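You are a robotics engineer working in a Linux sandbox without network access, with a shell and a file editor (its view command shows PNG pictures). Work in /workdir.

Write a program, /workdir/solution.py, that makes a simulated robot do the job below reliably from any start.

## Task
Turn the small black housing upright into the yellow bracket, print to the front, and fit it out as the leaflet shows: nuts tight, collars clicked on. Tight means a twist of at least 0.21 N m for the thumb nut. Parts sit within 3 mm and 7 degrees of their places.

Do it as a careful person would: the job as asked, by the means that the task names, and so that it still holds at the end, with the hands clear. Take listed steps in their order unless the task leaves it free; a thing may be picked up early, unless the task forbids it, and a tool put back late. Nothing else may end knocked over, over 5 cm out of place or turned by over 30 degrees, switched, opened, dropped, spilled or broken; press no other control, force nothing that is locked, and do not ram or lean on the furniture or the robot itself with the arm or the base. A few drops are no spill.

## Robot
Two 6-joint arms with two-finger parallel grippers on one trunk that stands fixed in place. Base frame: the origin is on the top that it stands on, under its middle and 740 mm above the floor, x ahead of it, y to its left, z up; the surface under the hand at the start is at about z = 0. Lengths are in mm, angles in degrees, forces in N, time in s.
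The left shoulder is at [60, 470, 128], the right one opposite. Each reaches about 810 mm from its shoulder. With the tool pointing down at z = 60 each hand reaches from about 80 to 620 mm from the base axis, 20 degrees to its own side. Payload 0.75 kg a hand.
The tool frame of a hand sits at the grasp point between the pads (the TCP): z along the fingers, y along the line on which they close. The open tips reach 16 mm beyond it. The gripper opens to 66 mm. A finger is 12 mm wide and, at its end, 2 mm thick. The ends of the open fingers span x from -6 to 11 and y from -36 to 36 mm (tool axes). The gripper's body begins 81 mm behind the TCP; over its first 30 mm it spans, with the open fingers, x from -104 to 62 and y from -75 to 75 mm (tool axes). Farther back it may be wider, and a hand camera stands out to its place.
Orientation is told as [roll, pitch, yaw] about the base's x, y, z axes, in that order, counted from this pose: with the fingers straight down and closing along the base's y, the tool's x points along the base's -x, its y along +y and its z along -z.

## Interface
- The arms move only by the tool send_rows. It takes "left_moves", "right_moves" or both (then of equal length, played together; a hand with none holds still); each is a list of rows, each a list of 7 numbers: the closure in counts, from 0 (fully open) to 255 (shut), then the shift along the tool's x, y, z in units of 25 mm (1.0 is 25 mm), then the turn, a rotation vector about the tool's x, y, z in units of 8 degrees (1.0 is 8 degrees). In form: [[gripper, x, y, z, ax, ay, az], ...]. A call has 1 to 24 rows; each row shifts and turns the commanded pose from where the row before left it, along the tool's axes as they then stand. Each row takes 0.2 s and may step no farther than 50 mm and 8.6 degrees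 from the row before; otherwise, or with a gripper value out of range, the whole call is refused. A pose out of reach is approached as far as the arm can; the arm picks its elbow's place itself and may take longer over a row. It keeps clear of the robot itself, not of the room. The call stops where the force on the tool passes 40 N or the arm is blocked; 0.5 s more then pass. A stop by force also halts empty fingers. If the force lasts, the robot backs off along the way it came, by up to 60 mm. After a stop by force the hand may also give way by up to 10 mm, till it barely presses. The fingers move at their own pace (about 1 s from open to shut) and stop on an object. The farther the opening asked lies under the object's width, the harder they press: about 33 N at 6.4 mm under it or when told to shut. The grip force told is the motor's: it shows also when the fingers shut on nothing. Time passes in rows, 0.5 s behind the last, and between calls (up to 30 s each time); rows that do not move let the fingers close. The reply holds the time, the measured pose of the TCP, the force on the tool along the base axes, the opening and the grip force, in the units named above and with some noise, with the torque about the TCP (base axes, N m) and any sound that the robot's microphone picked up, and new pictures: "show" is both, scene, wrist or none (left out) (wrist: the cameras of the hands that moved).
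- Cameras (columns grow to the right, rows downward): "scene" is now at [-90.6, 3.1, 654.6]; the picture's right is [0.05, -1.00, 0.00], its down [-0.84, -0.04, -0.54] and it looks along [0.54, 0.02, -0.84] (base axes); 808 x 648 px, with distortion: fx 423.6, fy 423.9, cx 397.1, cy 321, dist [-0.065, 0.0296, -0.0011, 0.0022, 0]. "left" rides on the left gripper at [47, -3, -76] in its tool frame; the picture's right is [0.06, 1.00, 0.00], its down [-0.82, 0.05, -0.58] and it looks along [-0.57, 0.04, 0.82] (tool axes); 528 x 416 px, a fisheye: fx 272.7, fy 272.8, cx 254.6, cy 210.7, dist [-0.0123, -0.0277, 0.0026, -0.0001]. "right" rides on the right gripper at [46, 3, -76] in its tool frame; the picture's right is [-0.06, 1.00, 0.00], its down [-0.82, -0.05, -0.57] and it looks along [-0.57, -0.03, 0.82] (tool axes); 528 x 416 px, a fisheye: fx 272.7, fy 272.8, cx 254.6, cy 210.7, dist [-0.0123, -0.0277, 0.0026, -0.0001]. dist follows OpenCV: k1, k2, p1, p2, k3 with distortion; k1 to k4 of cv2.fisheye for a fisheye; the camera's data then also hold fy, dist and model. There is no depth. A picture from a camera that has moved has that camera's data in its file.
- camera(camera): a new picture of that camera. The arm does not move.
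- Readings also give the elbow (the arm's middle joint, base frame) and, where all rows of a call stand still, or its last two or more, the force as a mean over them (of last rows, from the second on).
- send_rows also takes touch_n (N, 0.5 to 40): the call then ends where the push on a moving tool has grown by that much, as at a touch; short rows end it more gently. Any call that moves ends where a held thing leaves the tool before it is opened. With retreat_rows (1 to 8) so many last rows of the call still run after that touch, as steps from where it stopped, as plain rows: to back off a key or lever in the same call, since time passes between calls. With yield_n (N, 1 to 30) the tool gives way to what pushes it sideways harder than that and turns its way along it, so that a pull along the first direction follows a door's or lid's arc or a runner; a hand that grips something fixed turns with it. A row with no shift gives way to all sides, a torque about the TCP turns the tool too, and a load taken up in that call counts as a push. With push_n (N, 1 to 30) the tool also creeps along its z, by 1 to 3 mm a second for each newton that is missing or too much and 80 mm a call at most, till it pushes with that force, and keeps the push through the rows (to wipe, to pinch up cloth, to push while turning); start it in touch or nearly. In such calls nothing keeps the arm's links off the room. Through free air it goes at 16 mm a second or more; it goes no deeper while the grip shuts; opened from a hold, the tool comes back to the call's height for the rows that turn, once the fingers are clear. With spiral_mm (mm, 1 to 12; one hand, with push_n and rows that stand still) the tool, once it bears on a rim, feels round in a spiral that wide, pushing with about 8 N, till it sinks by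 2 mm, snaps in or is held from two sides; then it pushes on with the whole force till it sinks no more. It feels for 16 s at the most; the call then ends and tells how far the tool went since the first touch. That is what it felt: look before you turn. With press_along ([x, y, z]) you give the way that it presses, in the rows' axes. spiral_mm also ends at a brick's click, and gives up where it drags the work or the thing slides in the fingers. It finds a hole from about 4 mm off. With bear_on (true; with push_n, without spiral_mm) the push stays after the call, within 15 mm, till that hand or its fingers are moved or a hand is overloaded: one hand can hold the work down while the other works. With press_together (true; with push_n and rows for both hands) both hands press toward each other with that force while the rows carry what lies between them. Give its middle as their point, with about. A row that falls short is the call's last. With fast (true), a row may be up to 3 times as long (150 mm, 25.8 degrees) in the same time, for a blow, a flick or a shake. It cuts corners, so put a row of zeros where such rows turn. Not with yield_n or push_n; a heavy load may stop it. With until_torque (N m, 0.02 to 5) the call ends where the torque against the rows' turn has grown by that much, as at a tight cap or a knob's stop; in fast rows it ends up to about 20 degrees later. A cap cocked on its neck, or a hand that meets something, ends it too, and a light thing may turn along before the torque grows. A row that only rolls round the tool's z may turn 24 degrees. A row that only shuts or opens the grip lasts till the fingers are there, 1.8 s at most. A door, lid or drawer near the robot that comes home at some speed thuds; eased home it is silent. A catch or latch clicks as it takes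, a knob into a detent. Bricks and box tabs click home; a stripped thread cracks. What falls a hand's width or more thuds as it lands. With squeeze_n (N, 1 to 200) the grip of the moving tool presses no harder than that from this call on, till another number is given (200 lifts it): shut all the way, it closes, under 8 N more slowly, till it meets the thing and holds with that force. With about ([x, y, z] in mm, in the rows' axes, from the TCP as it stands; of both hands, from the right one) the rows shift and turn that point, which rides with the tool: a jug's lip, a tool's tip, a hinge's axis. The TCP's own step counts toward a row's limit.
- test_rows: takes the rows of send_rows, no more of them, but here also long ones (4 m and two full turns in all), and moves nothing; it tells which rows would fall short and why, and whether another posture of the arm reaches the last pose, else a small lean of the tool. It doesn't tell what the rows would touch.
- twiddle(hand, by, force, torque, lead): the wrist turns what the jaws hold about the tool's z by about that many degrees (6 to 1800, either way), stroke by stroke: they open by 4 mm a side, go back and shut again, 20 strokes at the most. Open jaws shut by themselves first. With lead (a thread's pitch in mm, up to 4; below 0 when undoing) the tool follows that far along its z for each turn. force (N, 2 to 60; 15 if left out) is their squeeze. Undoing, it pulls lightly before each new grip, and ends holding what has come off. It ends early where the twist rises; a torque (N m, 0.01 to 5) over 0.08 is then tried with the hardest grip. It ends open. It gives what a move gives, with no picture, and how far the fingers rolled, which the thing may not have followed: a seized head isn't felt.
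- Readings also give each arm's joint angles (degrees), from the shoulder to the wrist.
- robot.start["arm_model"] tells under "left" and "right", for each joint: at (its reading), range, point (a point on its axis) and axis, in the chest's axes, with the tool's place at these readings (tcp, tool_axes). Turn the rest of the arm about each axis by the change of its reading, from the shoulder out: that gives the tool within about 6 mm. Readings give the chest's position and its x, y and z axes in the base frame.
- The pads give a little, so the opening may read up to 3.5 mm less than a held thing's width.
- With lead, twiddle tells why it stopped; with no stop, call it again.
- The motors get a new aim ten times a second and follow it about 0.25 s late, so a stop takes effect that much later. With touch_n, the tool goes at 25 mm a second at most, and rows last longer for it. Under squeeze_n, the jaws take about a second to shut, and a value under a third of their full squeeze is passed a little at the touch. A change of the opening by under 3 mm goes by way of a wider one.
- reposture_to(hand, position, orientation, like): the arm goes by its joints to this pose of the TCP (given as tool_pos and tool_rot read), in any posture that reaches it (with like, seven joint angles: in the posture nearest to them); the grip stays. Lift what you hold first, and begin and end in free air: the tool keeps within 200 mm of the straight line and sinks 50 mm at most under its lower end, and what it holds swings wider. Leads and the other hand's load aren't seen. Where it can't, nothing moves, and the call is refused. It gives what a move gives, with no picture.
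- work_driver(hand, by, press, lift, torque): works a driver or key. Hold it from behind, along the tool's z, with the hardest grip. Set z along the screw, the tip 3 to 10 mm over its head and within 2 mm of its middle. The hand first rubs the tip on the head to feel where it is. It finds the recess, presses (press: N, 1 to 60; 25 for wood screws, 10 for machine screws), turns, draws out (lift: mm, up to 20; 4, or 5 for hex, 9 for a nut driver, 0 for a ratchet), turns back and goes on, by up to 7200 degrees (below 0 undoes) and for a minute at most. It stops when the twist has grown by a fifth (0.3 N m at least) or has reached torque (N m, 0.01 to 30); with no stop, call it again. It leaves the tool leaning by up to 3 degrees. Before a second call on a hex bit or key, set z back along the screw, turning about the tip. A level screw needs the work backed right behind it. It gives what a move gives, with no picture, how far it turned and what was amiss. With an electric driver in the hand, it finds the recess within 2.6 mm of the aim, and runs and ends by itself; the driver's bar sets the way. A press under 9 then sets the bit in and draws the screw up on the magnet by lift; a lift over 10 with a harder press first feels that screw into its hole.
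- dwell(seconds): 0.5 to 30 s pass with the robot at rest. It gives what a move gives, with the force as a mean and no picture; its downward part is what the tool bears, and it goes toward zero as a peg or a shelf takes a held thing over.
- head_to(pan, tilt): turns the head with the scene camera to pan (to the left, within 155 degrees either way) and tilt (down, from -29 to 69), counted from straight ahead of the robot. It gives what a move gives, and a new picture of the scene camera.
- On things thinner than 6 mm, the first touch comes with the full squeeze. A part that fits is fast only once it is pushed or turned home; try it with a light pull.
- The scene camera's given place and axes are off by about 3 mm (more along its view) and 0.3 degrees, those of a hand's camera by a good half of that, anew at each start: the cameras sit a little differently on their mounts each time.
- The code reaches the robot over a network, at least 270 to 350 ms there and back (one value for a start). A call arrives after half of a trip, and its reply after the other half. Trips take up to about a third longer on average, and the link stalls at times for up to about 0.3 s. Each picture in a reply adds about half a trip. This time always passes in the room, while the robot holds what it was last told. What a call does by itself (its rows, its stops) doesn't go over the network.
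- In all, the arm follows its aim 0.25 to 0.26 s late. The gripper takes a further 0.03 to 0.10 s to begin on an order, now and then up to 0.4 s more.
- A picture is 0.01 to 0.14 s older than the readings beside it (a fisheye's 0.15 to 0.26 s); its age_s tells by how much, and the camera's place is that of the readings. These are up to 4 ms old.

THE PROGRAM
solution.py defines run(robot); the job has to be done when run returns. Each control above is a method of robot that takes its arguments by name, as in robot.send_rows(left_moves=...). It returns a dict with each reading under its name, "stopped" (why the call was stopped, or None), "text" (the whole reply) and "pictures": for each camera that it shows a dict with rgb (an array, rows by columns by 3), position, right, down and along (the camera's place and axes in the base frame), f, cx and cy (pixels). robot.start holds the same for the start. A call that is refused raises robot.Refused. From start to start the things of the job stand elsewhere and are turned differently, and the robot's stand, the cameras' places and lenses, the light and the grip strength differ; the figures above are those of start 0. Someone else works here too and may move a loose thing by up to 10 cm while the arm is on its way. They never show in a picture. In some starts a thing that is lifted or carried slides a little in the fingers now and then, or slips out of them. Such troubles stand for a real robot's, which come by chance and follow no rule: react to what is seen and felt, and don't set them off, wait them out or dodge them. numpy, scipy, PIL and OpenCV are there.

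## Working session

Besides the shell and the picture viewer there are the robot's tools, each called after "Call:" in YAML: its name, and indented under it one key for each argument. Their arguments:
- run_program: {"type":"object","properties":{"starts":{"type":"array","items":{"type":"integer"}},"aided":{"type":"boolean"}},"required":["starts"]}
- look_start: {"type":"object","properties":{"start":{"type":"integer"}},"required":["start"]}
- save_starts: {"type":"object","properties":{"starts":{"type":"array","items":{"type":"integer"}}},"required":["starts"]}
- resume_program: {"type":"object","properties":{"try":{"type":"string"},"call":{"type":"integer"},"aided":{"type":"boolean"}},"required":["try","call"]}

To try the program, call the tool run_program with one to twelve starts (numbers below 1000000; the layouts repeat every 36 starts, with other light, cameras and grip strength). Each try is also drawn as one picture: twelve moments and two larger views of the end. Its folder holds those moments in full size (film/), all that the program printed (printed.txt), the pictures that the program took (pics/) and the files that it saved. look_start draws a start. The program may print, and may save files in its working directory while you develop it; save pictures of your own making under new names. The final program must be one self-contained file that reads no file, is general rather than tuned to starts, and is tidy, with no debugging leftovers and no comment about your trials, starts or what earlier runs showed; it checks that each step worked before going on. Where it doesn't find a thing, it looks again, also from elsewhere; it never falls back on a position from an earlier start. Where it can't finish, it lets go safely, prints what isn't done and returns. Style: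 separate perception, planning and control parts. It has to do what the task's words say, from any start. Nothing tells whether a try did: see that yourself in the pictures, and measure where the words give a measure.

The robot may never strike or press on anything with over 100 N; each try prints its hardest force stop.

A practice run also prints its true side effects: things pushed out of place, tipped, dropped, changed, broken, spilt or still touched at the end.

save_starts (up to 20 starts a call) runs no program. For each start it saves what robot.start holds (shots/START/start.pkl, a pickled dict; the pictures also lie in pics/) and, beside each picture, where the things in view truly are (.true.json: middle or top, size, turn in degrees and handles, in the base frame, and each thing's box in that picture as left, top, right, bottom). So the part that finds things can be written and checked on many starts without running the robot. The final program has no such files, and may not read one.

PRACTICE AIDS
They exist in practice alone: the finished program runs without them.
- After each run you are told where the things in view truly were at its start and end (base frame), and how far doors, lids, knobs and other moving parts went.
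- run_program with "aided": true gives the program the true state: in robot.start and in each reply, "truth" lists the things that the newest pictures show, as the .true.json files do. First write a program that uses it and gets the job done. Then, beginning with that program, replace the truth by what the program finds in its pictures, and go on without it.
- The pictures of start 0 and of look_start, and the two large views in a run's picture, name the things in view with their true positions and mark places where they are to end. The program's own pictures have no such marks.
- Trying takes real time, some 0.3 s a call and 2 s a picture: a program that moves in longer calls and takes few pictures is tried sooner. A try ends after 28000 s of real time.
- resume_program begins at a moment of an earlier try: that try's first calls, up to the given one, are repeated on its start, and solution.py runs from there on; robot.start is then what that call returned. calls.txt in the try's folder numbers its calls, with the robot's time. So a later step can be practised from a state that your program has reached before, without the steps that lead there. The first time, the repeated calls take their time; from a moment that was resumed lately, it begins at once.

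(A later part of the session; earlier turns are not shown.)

```bash
cd /workdir/dev; cat src/60_job.py
```

```text
# ======================================================================================
# Control: the job
# ======================================================================================

class Job:
    def __init__(self, robot):
        self.link = Link(robot)
        self.arms = {side: Arm(self.link, side) for side in ('left', 'right')}
        self.bench = Bench({side: arm.linkage for side, arm in self.arms.items()})

    def tasks(self):
        """What has to be done, in order."""
        yield 'find the bracket', self.find_bracket
        for side in self.arms:
            yield f'calibrate the {side} arm', partial(self.calibrate, side)
        yield 'take stock', self.take_stock
        for step in self.bench.steps:
            yield f'fit the {step.name}', partial(self.fit, step)
            if step.kind is NUT:
                yield f'tighten the {step.name}', partial(self.screw_down, step)

    @contextmanager
    def trying_to(self, name):
        """Ends a block at a trouble, which is told and noted."""
        try:
            yield
        except Trouble as trouble:
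            print(f'Could not {name}: {trouble}.')
            log('TROUBLE', name, trouble)
            if isinstance(trouble, Mishap):
                self.bench.note_fall(trouble.kind, trouble.place)

    def insist(self, name, task, tries=9):
        """Tries a task until it has worked, and withdraws after each try that has not. Tells whether it has."""
        for _ in range(tries):
            with self.trying_to(name):
                task()
                return True
            self.withdraw()
        return False

    # ---- moving about

    def go(self, arm, goal):
        """Takes a clear route to a tool pose."""
        load = (arm.held.kind.shape, arm.in_hand) if arm.held else None
        opening = max(arm.opening, FULL_OPENING * (1 - arm.closure / 255))
        path = plan_route(Surroundings(arm.linkage, self.bench.bodies(), opening, load), arm.tool, goal)
        if path:
            arm.parked = False
            if arm.follow(path):
                return
        self.bench.failed.append((arm.side, goal))
        raise Trouble('the arm was stopped on its way' if path else 'there is no clear route')

    def park(self, *arms):
        for arm in arms or self.arms.values():
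            if not arm.parked:
                self.go(arm, parking_pose(arm.linkage))
                arm.parked = True

    def use(self, side):
        """An arm, with the other one out of its way."""
        self.park(*(arm for arm in self.arms.values() if arm.side != side))
        return self.arms[side]

    def withdraw(self):
        """Leaves what a hand holds on the table, and parks the arms."""
        for arm in self.arms.values():
            self.put_away(arm)
            for _ in range(3):
                with self.trying_to('park an arm'):
                    if not arm.parked:
                        arm.relax()
                        if arm.closure == closure_for(0):
                            arm.set_fingers(arm.opening + 10)
                        arm.rise(45)
                        self.park(arm)

    # ---- looking

    def survey(self):
        """Takes in the table with the scene camera, and returns its top view."""
        self.park()
        picture = self.link.picture('scene')
        correct_scene_camera(picture, [arm.linkage.shoulder for arm in self.arms.values()])
        view = self.bench.take_in(picture)
        keep(picture, 'scene', B=self.bench.bracket and self.bench.bracket.pose, loose=[(t.kind.name, t.pose) for t in self.bench.loose])
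        log('SURVEY', *[f'{t.kind.name[-6:]}{t.middle[:2].round()}' + ('' if t.pose[2, 2] > 0.9 else 'L') for t in self.bench.loose], self.bench.leaflet and self.bench.leaflet.pose[:2, 3])
        return view

    def find_bracket(self):
        self.bench.take_in(self.link.picture('scene'))
        self.park()
        self.bench.bracket, self.bench.loose = None, []  # the arms may have hidden them in part
        self.bench.find_wall(self.link.picture('scene'))
        self.survey()
        for pan in (35, -35, 0):
            if not self.bench.bracket:
                self.link.call('head_to', pan=pan, tilt=50)
                self.survey()
        if not self.bench.bracket:
            raise Trouble('it is not to be seen')

    def observe(self, arm):
        """A picture from a hand at rest, whose pose is corrected by the bracket in it."""
        arm.relax()
        picture = arm.look()
        fit = arm.localise(picture, [self.bench.bracket.body], self.bench.clutter())
        log('localise', round(fit.score, 2), fit.count, fit.step)
        return picture

    def looks_at(self, target, count):
        """So many hands' pictures of a point, from different sides, each with its arm."""
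        for side, view in itertools.islice(self.bench.views_of(target), 0, None, 3):
            with suppress(Trouble):
                arm = self.use(side)
                arm.closure = closure_for(FULL_OPENING)
                self.go(arm, view)
                count -= 1
                yield arm, self.observe(arm)
            if count == 0:
                return

    def search(self, kind, view):
        """Looks with the hands where a part was lost and where the scene camera cannot, until none of a kind is missing."""
        bench = self.bench
        places = bench.hiding_places(view)
        first = [bench.lost[kind] * [1, 1, 0] + 10 * UP] if kind in bench.lost else []
        for _ in range(24):
            if not bench.lacks(kind) or not len(places):
                break
            place = first.pop() if first else bench.likeliest(places, kind)
            log('SEARCH', place, len(places))
            if look := next(self.looks_at(place, 1), None):
                arm, picture = look
                places = places[~bench.search_in(picture, arm.own_bodies(picture)).shows(places)]
                keep(picture, 'search', B=bench.bracket.pose, w=arm.opening, loose=[(t.kind.name, t.pose) for t in bench.loose])
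            places = places[np.linalg.norm(places - place, axis=1) > (30 if look else 80)]
        if bench.lacks(kind):
            bench.disproved.clear()
            raise Trouble(f'a {kind.name} is not to be seen')

    def take_stock(self):
        """Looks for the parts that are hidden from the outset. What is not found is looked for again when it is needed."""
        for kind in filter(self.bench.lacks, PARTS):
            with suppress(Trouble):
                self.search(kind, self.survey())

    def calibrate(self, side):
        """Learns an arm's errors from a few views of the bracket."""
        arm, good = self.use(side), 0
        for goal in calibration_views(Surroundings(arm.linkage, self.bench.bodies(), FULL_OPENING), self.bench.bracket):
            with suppress(Trouble):
                self.go(arm, goal)
                arm.relax()
                picture = arm.look()
                arm.calibrate_mount(picture)
                fit = arm.localise(picture, [self.bench.bracket.body], self.bench.clutter())
                log('calibrate', arm.side, arm.mount[:3, 3], round(fit.score, 2), fit.count, fit.step)
                keep(picture, 'cal', B=self.bench.bracket.pose)
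                good += fit.score > 0.7
            if good == 4:
                return
        if good < 2:
            raise Trouble('its camera does not find the bracket')

    # ---- picking up and putting down

    def pick(self, arm, thing, grasp):
        """Takes a thing up, or returns False if it turns out to rest elsewhere."""
        kind, bench = thing.kind, self.bench
        arm.closure = closure_for(bench.opening_for(arm.side, thing, thing.pose @ grasp))
        self.go(arm, shifted(thing.pose @ grasp, 42 * UP))
        picture = self.observe(arm)
        seen = locate(picture, thing, bench.bodies(thing) + arm.own_bodies(picture), kind in bench.fallen)
        keep(picture, 'measure', B=bench.bracket.pose, thing=(seen or thing).pose, kind=kind.name, w=arm.opening, prior=thing.pose)
        if not seen:
            bench.disprove(thing)
            bench.failed.append((arm.side, arm.tool))
            raise Trouble(f'the {kind.name} is not where it was')
        off, thing.pose = difference(seen.pose, thing.pose), seen.pose
        log('measure', kind.name, off)
        if np.linalg.norm(off) > 16:
            return False
        goal = thing.pose @ grasp
        if arm.come_down(goal):
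            arm.set_fingers(0)
        log('closed', arm.opening, difference(goal, arm.tool))
        if abs(arm.opening - kind.width) > 7:
            bench.failed.append((arm.side, goal))
            raise Mishap(kind, goal, f'the fingers did not get hold of the {kind.name}')
        bench.loose.remove(thing)
        arm.take(thing, carry(grasp, TIP))
        arm.rise(pick_up_lift(kind, goal))
        if kind.swing:
            self.measure_load(arm, self.observe(arm))
            arm.as_gripped = arm.in_hand
        return True

    def measure_load(self, arm, picture):
        """Corrects the pose of the held thing in the hand."""
        others = [(finger_shape(arm.opening), picture.tool)] + self.bench.bodies()
        in_hand, score = fit_held(picture, arm.held.kind, arm.as_gripped, others)
        log('load', round(score, 2), carry(in_hand, arm.held.kind.grip) - carry(arm.as_gripped, arm.held.kind.grip), turn_vector(in_hand[:3, :3] @ arm.as_gripped[:3, :3].T))
        if score > 0.35:
            arm.in_hand = in_hand
        keep(picture, 'load', B=self.bench.bracket.pose, thing=picture.tool @ arm.in_hand, kind=arm.held.kind.name, w=arm.opening, gripped=arm.as_gripped, fitted=[(t.kind.name, t.pose) for t in self.bench.placed])

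    def hold_at(self, arm, frame):
        """Brings the held thing to a pose, also if it has slid in the fingers on the way. Returns a picture from there."""
        for _ in range(3):
            if too_flat(tool := frame @ inverse(arm.in_hand)):
                break
            self.go(arm, tool)
            picture, before = self.observe(arm), arm.in_hand
            self.measure_load(arm, picture)
            if np.linalg.norm(difference(arm.in_hand, before) * [1, 1, 1, 2, 2, 2]) < 8:
                return picture
            arm.as_gripped = arm.in_hand
        raise Trouble(f'the {arm.held.kind.name} does not stay put in the fingers')

    def set_down(self, arm, goal):
        """Leaves the held thing on the table."""
        thing = arm.held
        self.hold_at(arm, shifted(goal, 26 * UP))
        arm.lower(goal @ inverse(arm.in_hand), (14, 6), carry(arm.in_hand, thing.kind.middle))
        arm.sink(20)
        log('down', difference(arm.tool @ arm.in_hand, goal), arm.read('force'))
        thing.pose = shifted(goal, difference(arm.tool @ arm.in_hand, goal)[:3] * [1, 1, 0])
        self.bench.put_back(thing)
        arm.let_go()

    def put_away(self, arm):
        """Frees a hand: onto a free spot if there is a way to one, else onto what is under it."""
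        for tried in range(6):
            if not arm.held:
                return
            ways = self.bench.chooser(arm.held).ways_down(arm.side, arm.tool, arm.in_hand)
            with self.trying_to(f'put the {arm.held.kind.name} down'):
                if tried == 5:
                    arm.sink(300)
                    arm.let_go()
                elif (goal := next(itertools.islice(ways, tried, None), None)) is not None:
                    self.set_down(arm, goal)

    def make_room(self):
        """Moves the parts that the upright housing would put out of reach."""
        for _ in range(5):
            thing, transfer = self.bench.plan_clearing()
            if not thing:
                return
            log('CLEAR', thing.kind.name, thing.middle, transfer.side, tool_angles(transfer.grasp), transfer.goal[:3, 3])
            arm = self.use(transfer.side)
            if self.pick(arm, thing, transfer.grasp):
                self.set_down(arm, transfer.goal)

    def bring(self, step):
        """Gets a part for a step into a hand, by way of the table if need be. Returns the arm and the part's goal."""
        for _ in range(6):
            thing, plan = self.bench.plan(step)
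            if not plan:
                for thing in self.bench.parts(step.kind):
                    self.bench.disprove(thing)  # a closer look may show that it rests otherwise
                raise Trouble(f'no {step.kind.name} can be reached')
            log('PLAN', step.name, thing.pose[:3, 3], [(t.side, tool_angles(t.grasp), t.goal[:3, 3], round(t.effort)) for t in plan])
            arm = self.use(plan[0].side)
            if self.pick(arm, thing, plan[0].grasp):
                if len(plan) == 1:
                    return arm, plan[0].goal
                self.set_down(arm, plan[0].goal)
        raise Trouble(f'the {step.kind.name} does not get to its place')

    # ---- fitting

    def on_seat(self, arm, picture, step, goal):
        """The goal, corrected by where a picture shows the tower or the spout that the part goes to."""
        if not step.base:
            return goal
        base = self.bench.fitted[step.base]
        fit = fit_seat(picture, base, step.place[:3, 3] + step.entry * UP, arm.own_bodies(picture) + self.bench.bodies(base))
        log('seat', round(fit.score, 2), fit.count, fit.step)
        return fit.motion @ goal if fit.score > 0.4 and fit.count > 18 else goal

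    def align(self, arm, step, goal):
        """Holds the part just over its place, lined up by the camera. Returns the corrected goal."""
        picture = self.hold_at(arm, goal @ pose(step.aside + (step.entry + 24) * UP))
        near = self.on_seat(arm, picture, step, goal) @ pose(np.multiply(step.aside, 0.5))
        arm.lower(near @ inverse(arm.in_hand), (step.entry + 18, step.entry + 12), carry(arm.in_hand, step.point))
        picture = self.observe(arm)
        self.measure_load(arm, picture)
        goal = self.on_seat(arm, picture, step, goal)
        if Surroundings(arm.linkage, self.bench.bodies(), arm.opening).clearance(shifted(goal, step.within * UP) @ inverse(arm.in_hand)) < -2:
            raise Trouble(f'the {step.kind.name} has shifted too far in the fingers')
        return goal

    def insert(self, arm, step, goal, attempt):
        """Feels the held part into its place. Tells whether it is there."""
        clicks = self.link.clicks
        if not step.snug:
            arm.lower(goal @ inverse(arm.in_hand), (step.entry + 7, step.entry + 3), carry(arm.in_hand, step.point))
        elif arm.tip_in(shifted(goal, step.entry * UP), (0, -2, 2, 0)[attempt], min(5, step.entry / 2)):
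            self.measure_load(arm, self.observe(arm))
            goal = shifted(goal, difference(arm.tool @ arm.in_hand, goal)[:3] * [1, 1, 0])
        else:
            return False
        felt = arm.feel_in(goal @ inverse(arm.in_hand), carry(arm.in_hand, step.point), step.within,
                           hops=range(4) if step.snug else range(4 * attempt, 4 * attempt + 6), twist=1.2 * (not step.kind.round))
        if step.kind is COLLAR:
            return felt and (arm.click_on(clicks + 1) or arm.click_on(clicks + 1))
        self.measure_load(arm, self.observe(arm))
        log('home', felt, difference(arm.tool @ arm.in_hand, goal))
        return carry(arm.tool @ arm.in_hand, step.point)[2] - carry(goal, step.point)[2] < step.within + 1.5 * felt

    def seat(self, arm, step, goal):
        """Gets the held part into its place, and returns that as it was seen."""
        for attempt in range(4):
            seen = self.align(arm, step, goal)
            if self.insert(arm, step, seen, attempt):
                return seen
            log('NOT IN', step.name)
            arm.rise(max(5, seen[2, 3] + step.entry + 15 - (arm.tool @ arm.in_hand)[2, 3]))
        self.bench.failed.append((arm.side, arm.tool))
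        raise Trouble('it does not go in')

    def confirm(self, step, arm, picture):
        """Books a step as done if a hand's picture shows its part in place."""
        bench, thing = self.bench, self.bench.presumed
        keep(picture, 'after', B=bench.bracket.pose, w=arm.opening, thing=thing.pose, kind=thing.kind.name, fitted=[(t.kind.name, t.pose) for t in bench.fitted.values()])
        if step.sinks:
            thing = shows_in_bore(picture, step.kind, thing.pose[:3, 3] + (step.sinks + step.entry) * UP) and thing
        else:
            thing = find_in_place(picture, thing, bench.bodies(thing) + arm.own_bodies(picture))
        log('confirm', step.name, bool(thing))
        if thing:
            bench.fitted[step.name], bench.presumed = thing, None
        return bool(thing)

    def fit(self, step):
        """One try at a step of the leaflet."""
        bench, view = self.bench, self.survey()
        if bench.lacks(step.kind):
            if bench.presumed and any(self.confirm(step, *look) for look in self.looks_at(bench.presumed.middle, 3)):
                return
            self.search(step.kind, view)
        bench.presumed = None
        if step.kind is HOUSING:
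            self.make_room()
        arm, goal = self.bring(step)
        try:
            goal = self.seat(arm, step, goal)
            arm.let_go()
        finally:
            self.put_away(arm)
            bench.presumed = Thing(step.kind, shifted(goal, -step.sinks * UP))
        if not self.confirm(step, arm, self.observe(arm)):
            raise Trouble('it is not seen in its place')

    def screw_down(self, step):
        """Runs a nut down its stud in strokes of the last joint, and tightens it."""
        bench, nut = self.bench, self.bench.fitted[step.name]
        grip = bench.goal(step)[:3, 3] * [1, 1, 0] + (PEDESTAL_TOP + CLAMP.height + 8) * UP
        side, start, stroke = bench.plan_turning(nut, grip)
        log('strokes', side, stroke, start is not None and tool_angles(start))
        if not side:
            raise Trouble('there is no room to turn it')
        arm, middle, wide = self.use(side), start @ pose(rotation=turn(stroke / 2 * UP)), NUT.width + 10
        arm.closure = closure_for(wide + 2)
        self.go(arm, shifted(middle, 36 * UP))
        self.observe(arm)
        arm.come_down(middle, FINGER_TIP * UP)

        def rolled():
            return turn_vector(start[:3, :3].T @ arm.tool[:3, :3])[2]

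        turned, twist = 0.0, 0.0
        try:
            for _ in range(int(4000 / stroke) + 6):
                arm.roll(wide, -rolled())
                miss = arm.miss(middle, FINGER_TIP * UP)
                if not -1.8 < miss[2] < 3.5 or np.hypot(*miss[:2]) > 3:
                    arm.lower(shifted(arm.tool, 0.7 * miss), [0])
                if np.linalg.norm(arm.miss(middle, FINGER_TIP * UP)) > 6:
                    raise Trouble('the fingers are not round it')
                free = arm.roll(0, stroke, pace=24 if turned < 1800 else 12, until_torque=0.18)
                turned += rolled()
                log('stroke', round(turned), round(rolled()), -arm.miss(middle, FINGER_TIP * UP), arm.opening, round(arm.twist, 2), arm.read('force'))
                if abs(arm.opening - NUT.width) > 4:
                    raise Trouble('the fingers have lost it')
                if not free:
                    arm.roll(wide, -rolled())
                    arm.set_fingers(0)
                    twist = arm.tighten(min(stroke, 39))
                    if twist > TWIST_ENOUGH:
                        break
        finally:
            arm.roll(wide, stroke / 2 - rolled())
        arm.rise(35)
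        log('TIGHT', twist, turned)
        if twist <= TWIST_ENOUGH:
            raise Trouble('it does not get tight')
        nut.pose = pose(grip - 8 * UP)
        looks = itertools.chain([(arm, self.observe(arm))], self.looks_at(nut.middle, 3))
        if not any(find_in_place(picture, nut, bench.bodies(nut) + arm.own_bodies(picture)) for arm, picture in looks):
            raise Trouble('it is not seen down on its clamp')


def run(robot):
    job = Job(robot)
    tasks = list(job.tasks())
    while tasks and job.insist(*tasks[0]):
        tasks.pop(0)
    job.withdraw()
    print('Not done: ' + ', '.join(name for name, _ in tasks) + '.' if tasks else 'The cable guide is assembled.')
```

```bash
cd /workdir/dev; cat src/50_arm.py
```

```text
# ======================================================================================
# Control: one arm
# ======================================================================================

# The twist is read with the wrist's friction in it, so these lie well above the 0.21 N m that a nut needs.
TWIST_WANTED, TWIST_ENOUGH = 0.41, 0.32


def joint_play(posture):
    """How far friction holds each joint back from its aim; the shoulder's grows with the reach."""
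    return np.array([0.13, 0.3 + 0.0017 * np.hypot(*(posture.points[3] - posture.points[0])[:2]), 0.38, 0.18, 0.2, 0.18])


def closure_for(opening):
    return 255 * (1 - np.clip(opening / FULL_OPENING, 0, 1))


class Trouble(Exception):
    """A step did not go as planned."""


class Mishap(Trouble):
    """A part may have fallen or been knocked over."""

    def __init__(self, kind, tool, message):
        super().__init__(message)
        self.kind, self.place = kind, tool[:3, 3]


class Link:
    """The robot's controls and its newest readings."""

    def __init__(self, robot):
        self.robot = robot
        self.readings = robot.start
        self.clicks = 0  # catches that were heard to take, less those heard to let go

    def call(self, control, **arguments):
        try:
            reply = getattr(self.robot, control)(**arguments)
        except self.robot.Refused as refusal:
            raise Trouble(f'{control} was refused: {refusal}') from refusal
        heard = reply.get('heard') or ''
        self.clicks += heard.count('snap') - heard.count('pop')
        if 'left_tool_pos' in reply:
            self.readings = reply
        return reply

    def picture(self, camera):
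        return Picture(self.call('camera', camera=camera)['pictures'][camera])


class Arm:
    """Moves one hand. `aim` is what the motors are told, `reading` what they tell, `tool` where the hand truly is."""

    def __init__(self, link, side):
        start = link.readings
        self.link, self.side = link, side
        self.linkage = Linkage(start['arm_model'][side], np.array(start['chest position']))
        self.error = PoseError(self.linkage)
        self.aim = self.reading
        self.told_mount = inverse(self.reading) @ Picture(start['pictures'][side]).pose
        self.mount = self.told_mount
        self.mount_doubt = np.diag([2.5, 2.5, 2.5, 0.1, 0.1, 0.1]) ** 2
        self.closure = 0.0
        self.held = None
        self.in_hand = self.as_gripped = None
        self.parked = False

    def read(self, name):
        return self.link.readings[f'{self.side}_{name}']

    @property
    def reading(self):
        return pose(self.read('tool_pos'), tool_rotation(*self.read('tool_rot')[::-1]))

    @property
    def tool(self):
        return self.error.true(self.reading)

    @property
    def opening(self):
        return self.read('width')

    @property
    def twist(self):
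        """The torque with which the hand turns what it holds."""
        return float(-np.dot(self.read('torque'), self.reading[:3, 2]))

    def send(self, rows, **options):
        """Sends shifts and turns along the tool's axes. Tells whether they all ran."""
        for first in range(0, len(rows), 24):
            batch = rows[first:first + 24]
            moves = [[float(value) for value in (self.closure, *row[:3] / 25, *row[3:] / 8)] for row in batch]
            reply = self.link.call('send_rows', **{f'{self.side}_moves': moves}, **options)
            short = reply['stopped'] or 'out of reach' in reply['text']
            for row in batch:
                self.aim = self.reading if short else self.aim @ pose(row[:3], turn(row[3:]))
            if self.held and ('left the tool' in reply['text'] or self.opening < self.held.kind.width - 9):
                kind, self.held = self.held.kind, None
                raise Mishap(kind, self.tool, f'the {kind.name} has slipped out of the fingers')
            if short:
                return False
        return True

    def play(self, aims, rest=0, **options):
        """Sends aims, and then some rows at rest. Tells whether they all ran."""
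        rows, last = [], self.aim
        for aim in aims:
            step = difference(aim, last)
            count = int(np.ceil(max(np.linalg.norm(step[:3]) / 48, np.linalg.norm(step[3:]) / 8.4, 0.1)))
            for _ in range(count):
                rows.append((step.reshape(2, 3) @ last[:3, :3]).ravel() / count)
                last = displaced(last, step / count)
        return self.send(rows + [np.zeros(6)] * rest, **options)

    def lead(self, posture):
        """By how much each joint's aim is ahead of it."""
        play = joint_play(posture)
        return np.clip(wrapped(self.linkage.posture(self.aim).joints - posture.joints), -play, play)

    def follow(self, path, touching=False):
        """Moves along true poses, leading each joint by as much as its friction holds it back."""
        posture = self.linkage.posture(self.reading)
        lead, run, aims = self.lead(posture), np.zeros(6), []
        for tool in path:
            before, posture = posture, self.linkage.posture(self.linkage.kept_off_foot(self.error.reading(tool)))
            play, step = joint_play(posture), posture.joints - before.joints
            lead, run = np.clip(lead + play * step / 0.06, -play, play), np.clip(run + step, -1.5, 1.5)
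            aims.append(posture.bent(lead))
        arrived = self.play(aims, rest=1)
        if arrived and not touching:
            # In free air a joint trails by its play at most; the rest is gravity's, and is left out of the aim.
            posture = self.linkage.posture(self.reading)
            self.aim = posture.bent(np.where(np.abs(run) == 1.5, lead, self.lead(posture)))
        return arrived

    def relax(self):
        """Aims at where the hand is, so that it neither creeps nor presses."""
        self.play(leg(self.aim, self.reading, step=6))

    def sparing_shoulder(self, goal, point):
        """The goal, leaned a little about a point where that saves the shoulder from turning back through its play."""
        now = self.linkage.posture(self.reading)
        way = np.sign(np.round(self.lead(now)[1]))
        for angle in sorted(np.arange(-3, 3.1, 0.25), key=abs):
            leaned = nudge(np.r_[0, 0, 0, angle * now.axes[1]], carry(goal, point)) @ goal
            if way * (self.linkage.posture(self.error.reading(leaned)).joints[1] - now.joints[1]) >= 0:
                return leaned
        return goal

    def lower(self, goal, heights, point=TIP, touching=False):
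        """Comes down toward a goal in stages; each stage makes up for the miss of the one before."""
        for height in heights:
            self.follow(leg(self.tool, self.sparing_shoulder(shifted(goal, height * UP), point), step=16), touching)
            log('   lower', height, -self.miss(shifted(goal, height * UP), point), turn_vector(goal[:3, :3].T @ self.tool[:3, :3]))

    def come_down(self, goal, point=TIP):
        """Brings the open fingers down around something, anew if they miss. Tells whether they are near enough."""
        for _ in range(3):
            self.lower(goal, (12, 4), point)
            for _ in range(2):
                if np.linalg.norm(self.miss(goal, point)) > 1.8 and self.miss(goal, point)[2] < 1.5:
                    self.lower(goal, [0], point)
            if np.linalg.norm(self.miss(goal, point)) < 3:
                break
        self.relax()
        return np.linalg.norm(self.miss(goal, point) - 1.5 * UP) < 5.5

    def rise(self, height):
        self.follow(leg(self.tool, shifted(self.tool, height * UP), step=12))

    def miss(self, goal, point):
        """What a point of the tool frame still has to go to its place at the goal."""
        return carry(goal, point) - carry(self.tool, point)

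    def bear(self, aims=(), rest=0, force=2.5):
        """Follows aims, or rests, while it sinks slowly until it bears on something. Returns how far it sank."""
        before = self.linkage.posture(self.reading)
        complete = self.play(aims, rest, push_n=force, press_along=[float(value) for value in -self.tool[2, :3]])
        after = self.linkage.posture(self.reading)
        sunk, turned = (before.tool - after.tool)[2, 3], after.joints - before.joints
        if complete:
            # The aim has crept down by an amount that is not told, but a joint that has turned trails it by its play.
            self.aim = shifted(self.aim, -sunk * UP)
            self.aim[2, 3] = after.bent(np.where(np.abs(turned) > 0.3, np.sign(turned) * joint_play(after), self.lead(after)))[2, 3]
        return sunk

    def sink(self, depth):
        """Sinks by a depth, or as far as it can."""
        while depth > 0:
            rows = int(np.clip(1.6 * depth, 6, 24))
            sunk = self.bear(rest=rows)
            if sunk < 0.25 * rows:
                return
            depth -= sunk

    def feel_in(self, goal, point, within, hops, twist):
        """Lowers a part to a goal step by step; where it is held up, it hops and tries a little aside.

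        `hops` are the numbers of the places to try, along a spiral. The arm is soft, so a step that is held up presses
        only lightly. Tells whether the part has got there.
        """
        for count, hop in enumerate((0, *hops)):
            aside = 0.8 * np.sqrt(hop) * np.array([np.cos(2.4 * hop), np.sin(2.4 * hop), 0])
            aim = nudge(np.r_[aside, 0, 0, twist * np.sin(1.7 * hop)], carry(goal, point)) @ goal
            if count:
                self.follow(leg(self.tool, shifted(aim, (4 - self.miss(goal, point)[2]) * UP)))
            height, drop = -self.miss(goal, point)[2], 4.0
            while True:
                wanted = max(height - drop, -2.0)
                self.lower(aim, [wanted], point, touching=True)
                before, height = height, -self.miss(goal, point)[2]
                log('feel', hop, -self.miss(goal, point), 'F', self.read('force'))
                if height < 0.5 or before - height < 0.35 * (before - wanted):
                    break
                drop = min(drop + 1.5, 8.0)
            if height <= within:
                break
        self.relax()
        return height <= within

    def tip_in(self, mouth, offset, depth, lean=9.0):
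        """Gets the held part into a close bore: tipped, its low edge dips in and leads it as it slides across.

        `mouth` is the pose in which it stands upright in the mouth of the bore, `offset` how far aside of that it is to pass,
        and `depth` how far it can be sure to sink while tipped. Tells whether it has gone in.
        """
        tool, end, pivot = mouth @ inverse(self.in_hand), self.in_hand[:3, 3], mouth[:3, 3]
        ahead = unit(tool[:3, 0] * [1, 1, 0])
        ahead = max((ahead, -ahead), key=lambda way: min(15, self.linkage.posture(leaning(tool, pivot, way, lean)).slack))
        aside = np.cross(UP, ahead)
        self.lower(shifted(leaning(tool, pivot, ahead, lean), offset * aside - 5 * ahead), (10, 4), end)
        self.sink(6)
        for _ in range(7):
            log('tip', offset, -self.miss(tool, end) @ np.c_[ahead, aside, UP], 'F', self.read('force'))
            if self.miss(tool, end)[2] > depth or self.miss(tool, end) @ ahead < -4:
                break
            self.bear([shifted(self.aim, 0.35 * k * ahead + 3 * np.sin(k * np.pi / 4) * aside) for k in range(1, 9)])
        log('tipped', offset, -self.miss(tool, end) @ np.c_[ahead, aside, UP], 'F', self.read('force'))
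        inside = self.miss(tool, end)[2] > 2.8
        self.relax()
        if inside:
            self.bear([leaning(self.aim, carry(self.aim, end), ahead, -lean * share) for share in np.linspace(0.2, 1, 5)])
        return inside

    def click_on(self, clicks):
        """Presses the held part down, harder and harder, until the count of clicks is reached. Tells whether it is."""
        if self.link.clicks < clicks:
            self.sink(6)
        for _ in range(9):
            if self.link.clicks >= clicks or self.read('force')[2] > 20:
                break
            self.play([shifted(self.aim, -2.5 * UP)], rest=3)
            log('   press', self.tool[:3, 3], self.read('force'))
        self.relax()
        return self.link.clicks >= clicks

    def roll(self, opening, angle, pace=24.0, **options):
        """Sets the fingers, then turns the last joint alone. Tells whether it turned all the way."""
        self.closure = closure_for(opening)
        count = int(abs(angle) // pace) + 1
        return self.send([np.zeros(6)] + [np.r_[0, 0, 0, angle / count * UP]] * count, **options)

    def tighten(self, room):
        """Turns what the fingers hold in small steps, on over its knurls, until it is tight. Returns the greatest twist."""
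        most = 0.0
        for count in range(int(room / 3)):
            self.play([self.aim @ pose(rotation=turn(3 * UP))], rest=2)
            most = max(most, self.twist)
            log('   tighten', round(self.twist, 2), self.opening)
            if most > TWIST_WANTED or count > 3 and most < 0.12 or self.opening < NUT.width / 2:
                break
        self.relax()
        return most

    def set_fingers(self, opening):
        self.closure = closure_for(opening)
        self.play([], rest=1)

    def take(self, thing, grip):
        """Notes that the fingers have shut on a point of a thing, which has drawn that into their middle."""
        self.held, self.in_hand = thing, inverse(self.tool) @ thing.pose
        self.in_hand[1, 3] -= carry(self.in_hand, grip)[1]
        self.as_gripped = self.in_hand

    def let_go(self):
        """Opens a little and draws the fingers off the held thing."""
        thing, self.held = Thing(self.held.kind, self.tool @ self.in_hand), None
        self.relax()
        self.set_fingers(thing.kind.width + 10)
        self.rise(thing.top - carry(self.tool, TIP)[2] + 22)

    def look(self):
        """A picture of the hand's camera, placed where the camera is believed to be."""
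        picture = self.link.picture(self.side)
        picture.reading = picture.pose @ inverse(self.told_mount)
        self.place_camera(picture)
        return picture

    def place_camera(self, picture):
        picture.tool = self.error.true(picture.reading)
        picture.pose = picture.tool @ self.mount

    def own_bodies(self, picture):
        """The fingers and what they hold."""
        bodies = [(finger_shape(self.opening), picture.tool)]
        return bodies + ([(self.held.kind.shape, picture.tool @ self.in_hand)] if self.held else [])

    def calibrate_mount(self, picture):
        """Finds the camera's place on the gripper from where it sees the open fingers."""
        picture.pose = self.mount
        fit = fit_fingers(picture, self.opening, self.mount_doubt)
        if fit.score > 0.6:
            self.mount = inverse(fit.motion) @ self.mount
            self.mount_doubt = np.linalg.inv(np.linalg.inv(self.mount_doubt) + fit.information)
        self.place_camera(picture)
        return fit

    def localise(self, picture, fixed, others):
        """Learns where the hand is from the fixed bodies in its picture."""
        doubt = self.error.doubt(picture.reading)
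        blur = np.sqrt(np.trace(doubt[:3, :3])) * 1.5 + np.sqrt(np.trace(doubt[3:, 3:])) * 5
        for roll in (0, 6, -6, 12, -12) if blur > 20 else (0,):
            fit = fit_edges(picture, fixed, others + self.own_bodies(picture), picture.tool[:3, 3],
                            4 * doubt + np.diag([1, 1, 1, 0.1, 0.1, 0.1]), search=int(np.clip(2 * blur, 8, 64)),
                            reaches=(10, 6, 4, 2.5) if blur > 8 else (5, 3, 2), start=np.r_[0, 0, 0, roll * picture.pose[:3, 2]])
            if fit.score > 0.5 and fit.count > 40:
                self.error.learn(picture.reading, fit.information, -fit.evidence, [0.15, 0.15, 0.15, 0.05, 0.05, 0.05])
                self.place_camera(picture)
                break
        return fit
```

```bash
cd /workdir/dev; cat src/25_locate.py src/27_survey.py
```

```text
def fit_resting(picture, thing, others, search):
    """Fits a thing that rests on the table; its height is left a little free, for the camera's is not sure."""
    spread = [1 + search / 4, 1 + search / 4, 1.5, 0.3, 0.3, 0.01 if thing.spins_freely else 3.0]
    return fit_edges(picture, [thing.body], others, thing.middle, spread, search, depth_doubt=1.5 * thing.kind.depth_doubt)


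def fit_held(picture, kind, in_hand, others):
    """The pose in the hand of a thing that may have slid down or turned about the fingers' line, and its score."""
    axes = np.kron(np.eye(2), picture.tool[:3, :3])
    snug, turned = (axes @ np.diag(spread) ** 2 @ axes.T for spread in ([0.8, 0.3, 0.7, 0.5, 1.5, 0.5], [2, 0.4, 3, 0.7, 6, 0.7]))
    slid = snug + np.diag([0, 0, 2.5, 0, 0, 0]) ** 2
    farthest = max(16, kind.height - kind.grip[2] - 6)
    trials = [(0.0, 0, 0, snug)] + [(0.03 + 0.004 * slide, slide, 0, slid) for slide in np.arange(3, farthest, 4)]
    trials += [(0.1 + 0.004 * slide + 0.002 * abs(angle), slide, angle, turned) for slide in np.arange(0, farthest, 8)
               for angle in sorted(np.linspace(-88, 88, 17), key=abs) if kind.swing or abs(angle) < 50]
    best = (-np.inf, in_hand, 0.0)
    for oddness, slide, angle, doubt in trials:
        if best[0] > (0.82 if doubt is not turned else 0.6 if slide < 16 else 0.4):
            break
        start = shifted(picture.tool @ nudge(np.r_[0, 0, 0, 0, angle, 0], TIP / 2) @ in_hand, -slide * UP)
        fit = fit_edges(picture, [(kind.shape, start)], others, carry(picture.tool, TIP / 2), doubt,
                        search=12 if doubt is turned else 5, depth_doubt=kind.depth_doubt)
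        strain = np.sqrt(fit.step @ np.linalg.solve(doubt, fit.step))
        best = max(best, (fit.score - oddness - 0.04 * max(0, strain - 1), inverse(picture.tool) @ fit.motion @ start, fit.score),
                   key=lambda trial: trial[0])
    return best[1:]


def fit_fingers(picture, opening, doubt):
    """Fits the open fingers in a picture whose pose is given in the tool frame."""
    fingers, best = [(finger_shape(opening), pose())], None
    starts = itertools.product((0, -3, 3), repeat=3) if doubt[1, 1] > 1 else [(0, 0, 0)]
    for start in sorted(starts, key=np.linalg.norm):
        fit = fit_edges(picture, fingers, [], TIP, doubt, clear=0, start=np.r_[start, 0, 0, 0])
        best = fit if best is None or fit.score > best.score else best
        if best.score > 0.75:
            break
    return best


def correct_scene_camera(picture, shoulders):
    """Corrects the scene camera's pose by the arms' foot plates in its picture."""
    fit = fit_edges(picture, [(foot_plates(shoulders), pose())], [(robot_shape(shoulders), pose([0, 0, -0.1]))], picture.pose[:3, 3],
                    [3, 3, 5, 0.3, 0.3, 0.3], search=8)
    if fit.score > 0.5:
        picture.pose = inverse(fit.motion) @ picture.pose


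def fit_seat(picture, base, seat, others):
    """Fits the part of a thing around a point at which another is to go in or on."""
    return fit_edges(picture, [(base.kind.shape.around(seat, 38), base.pose)], others, carry(base.pose, seat),
                     [1.5, 1.5, 0.3, 0.1, 0.1, 0.01 if base.spins_freely else 0.7], search=6, reaches=(3, 2.5, 2))


def ramp(values, low, high):
    return np.clip((values - low) / (high - low), 0, 1)


class TopView:
    """A picture laid onto the table's plane, in which each thing shows as its shadow from the camera.

    Colours are judged against the table's own, which takes out the light and the shade.
    """
    CELL = 1.5
    CORNER, SIZE = np.array([-150.0, -600.0]), np.array([650, 800])

    def __init__(self, picture, fixed, disproved=()):
        self.picture, self.eye, self.disproved = picture, picture.pose[:3, 3], disproved
        places = self.CORNER + self.CELL * np.moveaxis(np.indices(self.SIZE), 0, -1)
        pixels = picture.project(np.dstack([places, np.zeros(self.SIZE)]))
        self.free = np.float32(picture.shows(pixels) & (np.linalg.norm(places - self.eye[:2], axis=-1) < 3 * self.eye[2]))
        for body in fixed:
            self.cover(body)
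        rgb = picture.sample(picture.smooth, pixels)
        bare = (self.free > 0) & (np.abs(places - [200, 0]) < [320, 440]).all(-1)
        self.table = np.median(rgb[bare] if bare.any() else rgb.reshape(-1, 3), 0)
        self.colours = self.classify(rgb)
        self.colours['paper'] = cv2.morphologyEx(self.colours['white'], cv2.MORPH_CLOSE, np.ones((41, 41)))

    def classify(self, rgb):
        """For each colour, how surely the samples have it."""
        r, g, b = np.moveaxis(np.log((rgb + 8) / (self.table + 8)), -1, 0)
        light, red, blue = (r + g + b) / 3, r - g, b - (r + g) / 2
        orange, green = ramp(red + 0.15 * blue, 0.15, 0.3), ramp(-red, 0.25, 0.45)
        grey = ramp(blue, 0.05, 0.12) * (1 - green)
        return {'orange': orange, 'green': green, 'yellow': ramp(-blue, 0.25, 0.45) * (1 - orange), 'grey': grey,
                'white': grey * ramp(light, -0.05, 0.1), 'black': np.maximum(ramp(-light, 0.6, 0.85) * (1 - green), orange)}

    def far_edge(self):
        """The x at which the table ends."""
        bare = self.free * (np.max(list(self.colours.values()), 0) < 0.5)
        rows = np.flatnonzero(bare.sum(1) > 0.12 * self.free.sum(1) - 5)
        return self.CORNER[0] + self.CELL * max(np.split(rows, np.flatnonzero(np.diff(rows) > 8) + 1), key=len)[-1]

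    def shadow(self, body):
        """The outlines of a body's solids, as far as they are below the camera, in cells."""
        (shape, frame), ceiling = body, 0.92 * self.eye[2]
        for solid in shape.solids:
            corners = carry(frame, solid.corners)
            below, above = corners[corners[:, 2] < ceiling], corners[corners[:, 2] >= ceiling, None]
            cuts = below + (above - below) * (ceiling - below[:, 2:]) / (above - below)[..., 2:]
            corners = np.vstack([below, *cuts]) - self.eye
            if len(corners):
                yield ((self.eye[:2] - corners[:, :2] * self.eye[2] / corners[:, 2:] - self.CORNER) / self.CELL)[:, ::-1]

    @staticmethod
    def paint(image, outlines, value, margin=0):
        for outline in outlines:
            hull = cv2.convexHull(np.int32(outline * 16))
            cv2.fillConvexPoly(image, hull, value, cv2.LINE_8, 4)
            if margin:
                cv2.polylines(image, [hull], True, value, 2 * margin, cv2.LINE_8, 4)

    def cover(self, body, margin=3):
        """Leaves what a body hides out of the search."""
        self.paint(self.free, self.shadow(body), 0, margin)

    def shows(self, points):
        cells = np.clip((points[:, :2] - self.CORNER) / self.CELL, 0, self.SIZE - 1).astype(int)
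        return self.free[cells[:, 0], cells[:, 1]] > 0

    def visible_share(self, thing):
        inside = np.zeros_like(self.free)
        self.paint(inside, self.shadow(thing.body), 1)
        return (inside * self.free).sum() / max(inside.sum(), 1)

    @staticmethod
    def _window(image, corner, size):
        return cv2.warpAffine(image, np.float32([[1, 0, -corner[0]], [0, 1, -corner[1]]]), tuple(size), flags=cv2.INTER_NEAREST)

    def match(self, thing, reach):
        """Shifts a thing by up to `reach` onto a patch of its colour. Returns how well the two agree, and the thing."""
        if not (outlines := list(self.shadow((thing.kind.face or thing.kind.shape, thing.pose)))):
            return 0.0, thing
        corners = np.clip(np.vstack(outlines), -40, self.SIZE[::-1] + 40)
        rim, reach = int(np.clip(0.15 * np.ptp(corners, axis=0).min(), 4, 10)), int(reach / self.CELL)
        low = np.floor(corners.min(0)).astype(int) - rim
        size = np.ceil(corners.max(0)).astype(int) + rim - low
        inside = np.zeros(size[::-1], np.float32)
        self.paint(inside, [outline - low for outline in outlines], 1)
        around = cv2.dilate(inside, np.ones((2 * rim + 1,) * 2)) - inside
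        free = self._window(self.free, low - reach, size + 2 * reach)
        colour = self._window(self.colours[thing.kind.colour], low - reach, size + 2 * reach) * free
        common = cv2.matchTemplate(colour, inside, cv2.TM_CCORR)
        union = cv2.matchTemplate(0.25 + 0.75 * free, inside, cv2.TM_CCORR) + cv2.matchTemplate(colour + 0.12 * (1 - free), around, cv2.TM_CCORR)
        score = common / (union + 1)
        best = np.unravel_index(np.argmax(score), score.shape)
        shift = (np.array(best) - reach) * self.CELL * max(0.2, 1 - thing.middle[2] / self.eye[2])
        return float(score[best]), Thing(thing.kind, shifted(thing.pose, [*shift, 0]))

    def settle(self, thing, reach, turns=(0,)):
        """The place and turn near a thing's that match best, found first roughly and then finely."""
        for angles in (turns, (0, -3, 3, -6, 6), (0, -1.5, 1.5)):
            score, thing = max((self.match(thing.turned(angle), reach) for angle in ((0,) if thing.spins_freely else angles)),
                               key=lambda trial: trial[0])
            reach = 6 + thing.kind.radius / 8
        if thing.kind is CLAMP:
            thing = min(thing, thing.turned(180), key=self._light_at_hole)
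        return score, thing

    def _light_at_hole(self, clamp):
        points = carry(clamp.pose, [(x, y, CLAMP.height) for x, y in arc(CLAMP_HOLE, 0, 2.5, count=8)])
        return self.picture.sample(self.picture.smooth, self.picture.project(points)[None]).mean()

    def patches(self, colour, radius):
        """Middle and half the extent of each patch of a colour that suits a thing's radius, the largest first."""
        mask = cv2.morphologyEx(np.uint8(self.colours[colour] * self.free > 0.5), cv2.MORPH_OPEN, np.ones((3, 3)))
        _, _, stats, middles = cv2.connectedComponentsWithStats(mask)
        extents, areas = self.CELL * stats[:, 2:4].max(1) / 2, self.CELL ** 2 * stats[:, 4]
        whole = (stats[:, :2] > 0).all(1) & (stats[:, :2] + stats[:, 2:4] < self.SIZE[::-1]).all(1) | (colour == 'paper')
        return [(tuple(self.CORNER + self.CELL * middles[n, ::-1]), extents[n]) for n in 1 + np.argsort(-areas[1:])
                if whole[n] and areas[n] > 0.7 * radius ** 2 and extents[n] < 50 + 3 * radius]

    def explain(self, kinds, place, extent):
        """The thing that best explains a patch, and its score. A part is more likely standing, as it was laid out."""
        options = []
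        for kind in kinds:
            for rest in (rest for rest in kind.rests if rest != HEAD_DOWN):
                height = Thing(kind, kind.resting(rest)).middle[2]
                under = place + (self.eye[:2] - place) * height / max(self.eye[2], 2 * height)
                turns = range(-45, 46, 15) if kind in (BRACKET, LEAFLET) else range(0, 360, 15)
                score, thing = self.settle(Thing(kind, kind.resting(rest, under)), 8 + 0.6 * extent, turns)
                score -= (0.15 if kind.height < 25 else 0.05) * (kind.round and rest != STANDING)
                options.append((score - 0.25 * sum(thing.resembles(other) for other in self.disproved), thing))
        return max(options, key=lambda option: option[0])

    def find(self, wanted, known=()):
        """At most the things that `wanted` lists by their kinds, which have one colour. Known things are tried first."""
        wanted, found, trials = list(wanted), [], {}

        def accept(options, least):
            for score, thing in sorted(options, key=lambda option: -option[0]):
                if score > least and thing.kind in wanted:
                    wanted.remove(thing.kind)
                    found.append(thing)
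                    self.cover(thing.body, margin=2)

        accept([self.settle(thing, 10) for thing in known], 0.65)
        while wanted and (fresh := [patch for patch in self.patches(wanted[0].colour, min(kind.radius for kind in wanted))
                                    if patch[0] not in trials]):
            score, thing = trials[fresh[0][0]] = self.explain(set(wanted), *fresh[0])
            log('   patch', np.array(fresh[0][0]), thing.kind.name, round(score, 2))
            if score > 0.6:
                self.cover(thing.body, margin=2)
            if score > 0.8 and len(wanted) == 1:
                break
        accept(trials.values(), 0.55)
        return found


def find_bracket(view):
    for bracket in view.find([BRACKET]):
        fit = fit_edges(view.picture, [bracket.body], [], bracket.pose[:3, 3], [10, 10, 0.01, 0.01, 0.01, 3], reaches=(4, 3, 2, 1.5))
        return Thing(BRACKET, fit.motion @ bracket.pose)
    return None


def silhouettes(picture, thing, others, rests):
    """The poses near a thing's, resting as it does or in the other ways, that suit a patch of its colour about equally well."""
    kind, view = thing.kind, TopView(picture, others)
    trials = [view.settle(thing, 40, range(-45, 46, 15))]
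    trials += [view.settle(Thing(kind, kind.resting(rest, trials[0][1].middle)), 20, range(0, 360, 15)) for rest in rests]
    log('   silhouettes', [round(score, 2) for score, _ in trials])
    return [guess for score, guess in trials if score > max(0.5, max(trial[0] for trial in trials) - 0.15)]


def ring_on_top(picture, thing):
    """By what share a ring is darker on the top of an upright part, where that should be plain."""
    if not thing.kind.plain or thing.pose[2, 2] < 0.9:
        return 0.0
    rings = [[(x, y, thing.kind.height) for x, y in arc(0, 0, radius)] for radius in np.linspace(*thing.kind.plain, 10)]
    light = picture.sample(picture.smooth, picture.project(carry(thing.pose, rings))).sum(-1) + 1
    return np.median(1 - light.min(0) / np.median(light, 0))


def by_edges(picture, guesses, others, search, least):
    """The guess at a resting thing whose edges a picture shows best, fitted to them; None if no score is over `least`."""
    options = [(least, None)]
    for guess in guesses:
        fit = fit_resting(picture, guess, others, search)
        thing = Thing(guess.kind, fit.motion @ guess.pose)
        options.append((fit.score - 10 * max(0, ring_on_top(picture, thing) - 0.06), thing))
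        log('   edges', round(thing.pose[2, 2]), round(fit.score, 2), round(options[-1][0], 2), fit.count, fit.step)
    return max(options, key=lambda option: option[0])[1]


def locate(picture, thing, others, any_rest):
    """Where a hand's picture shows a thing that was thought to rest near a pose, or None.

    Its colour tells roughly where it is, its edges tell exactly, and also which way up if that is in doubt.
    Where the light tints it like the table, the edges have to do alone.
    """
    rests = thing.kind.rests
    if thing.kind is HOUSING:
        return by_edges(picture, [thing], others, 18, 0.4)
    return (by_edges(picture, silhouettes(picture, thing, others, rests * any_rest), others, 5, 0.25)
            or by_edges(picture, [thing], others, 24, 0.42)
            or by_edges(picture, silhouettes(picture, thing, others, rests), others, 5, 0.42))


def shows_in_bore(picture, kind, mouth):
    """Whether the spring or the slider is seen down in a tower."""
    def colours(radii):
        points = [mouth + [x, y, 0] for radius in radii for x, y in arc(0, 0, radius)]
        return picture.sample(picture.smooth, picture.project(points)[None])[0] + 8

    inside, rim = colours(np.arange(2, 10, 1.5)), np.median(colours((13, 14)), 0)
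    if kind is SPRING:
        return np.percentile(inside[:, 1] / inside[:, 0], 85) > 1.25 * rim[1] / rim[0]
    return np.percentile(inside.min(1), 95) > 1.5 * rim.min()


def find_in_place(picture, thing, others):
    """A fitted part as a picture shows it, or None if it is not where it belongs."""
    fit = fit_edges(picture, [thing.body], others, thing.middle, [1.5, 1.5, 1, 0.7, 0.7, 0.01 if thing.spins_freely else 1.5],
                    search=5, depth_doubt=thing.kind.depth_doubt)
    log('   in place', round(fit.score, 2), fit.count, fit.step)
    seated = fit.score > 0.35 and np.linalg.norm(fit.step[:3]) < 4.5 and np.linalg.norm(fit.step[3:]) < 6
    return Thing(thing.kind, shifted(thing.pose, fit.step[:3] * [1, 1, 0])) if seated else None
```

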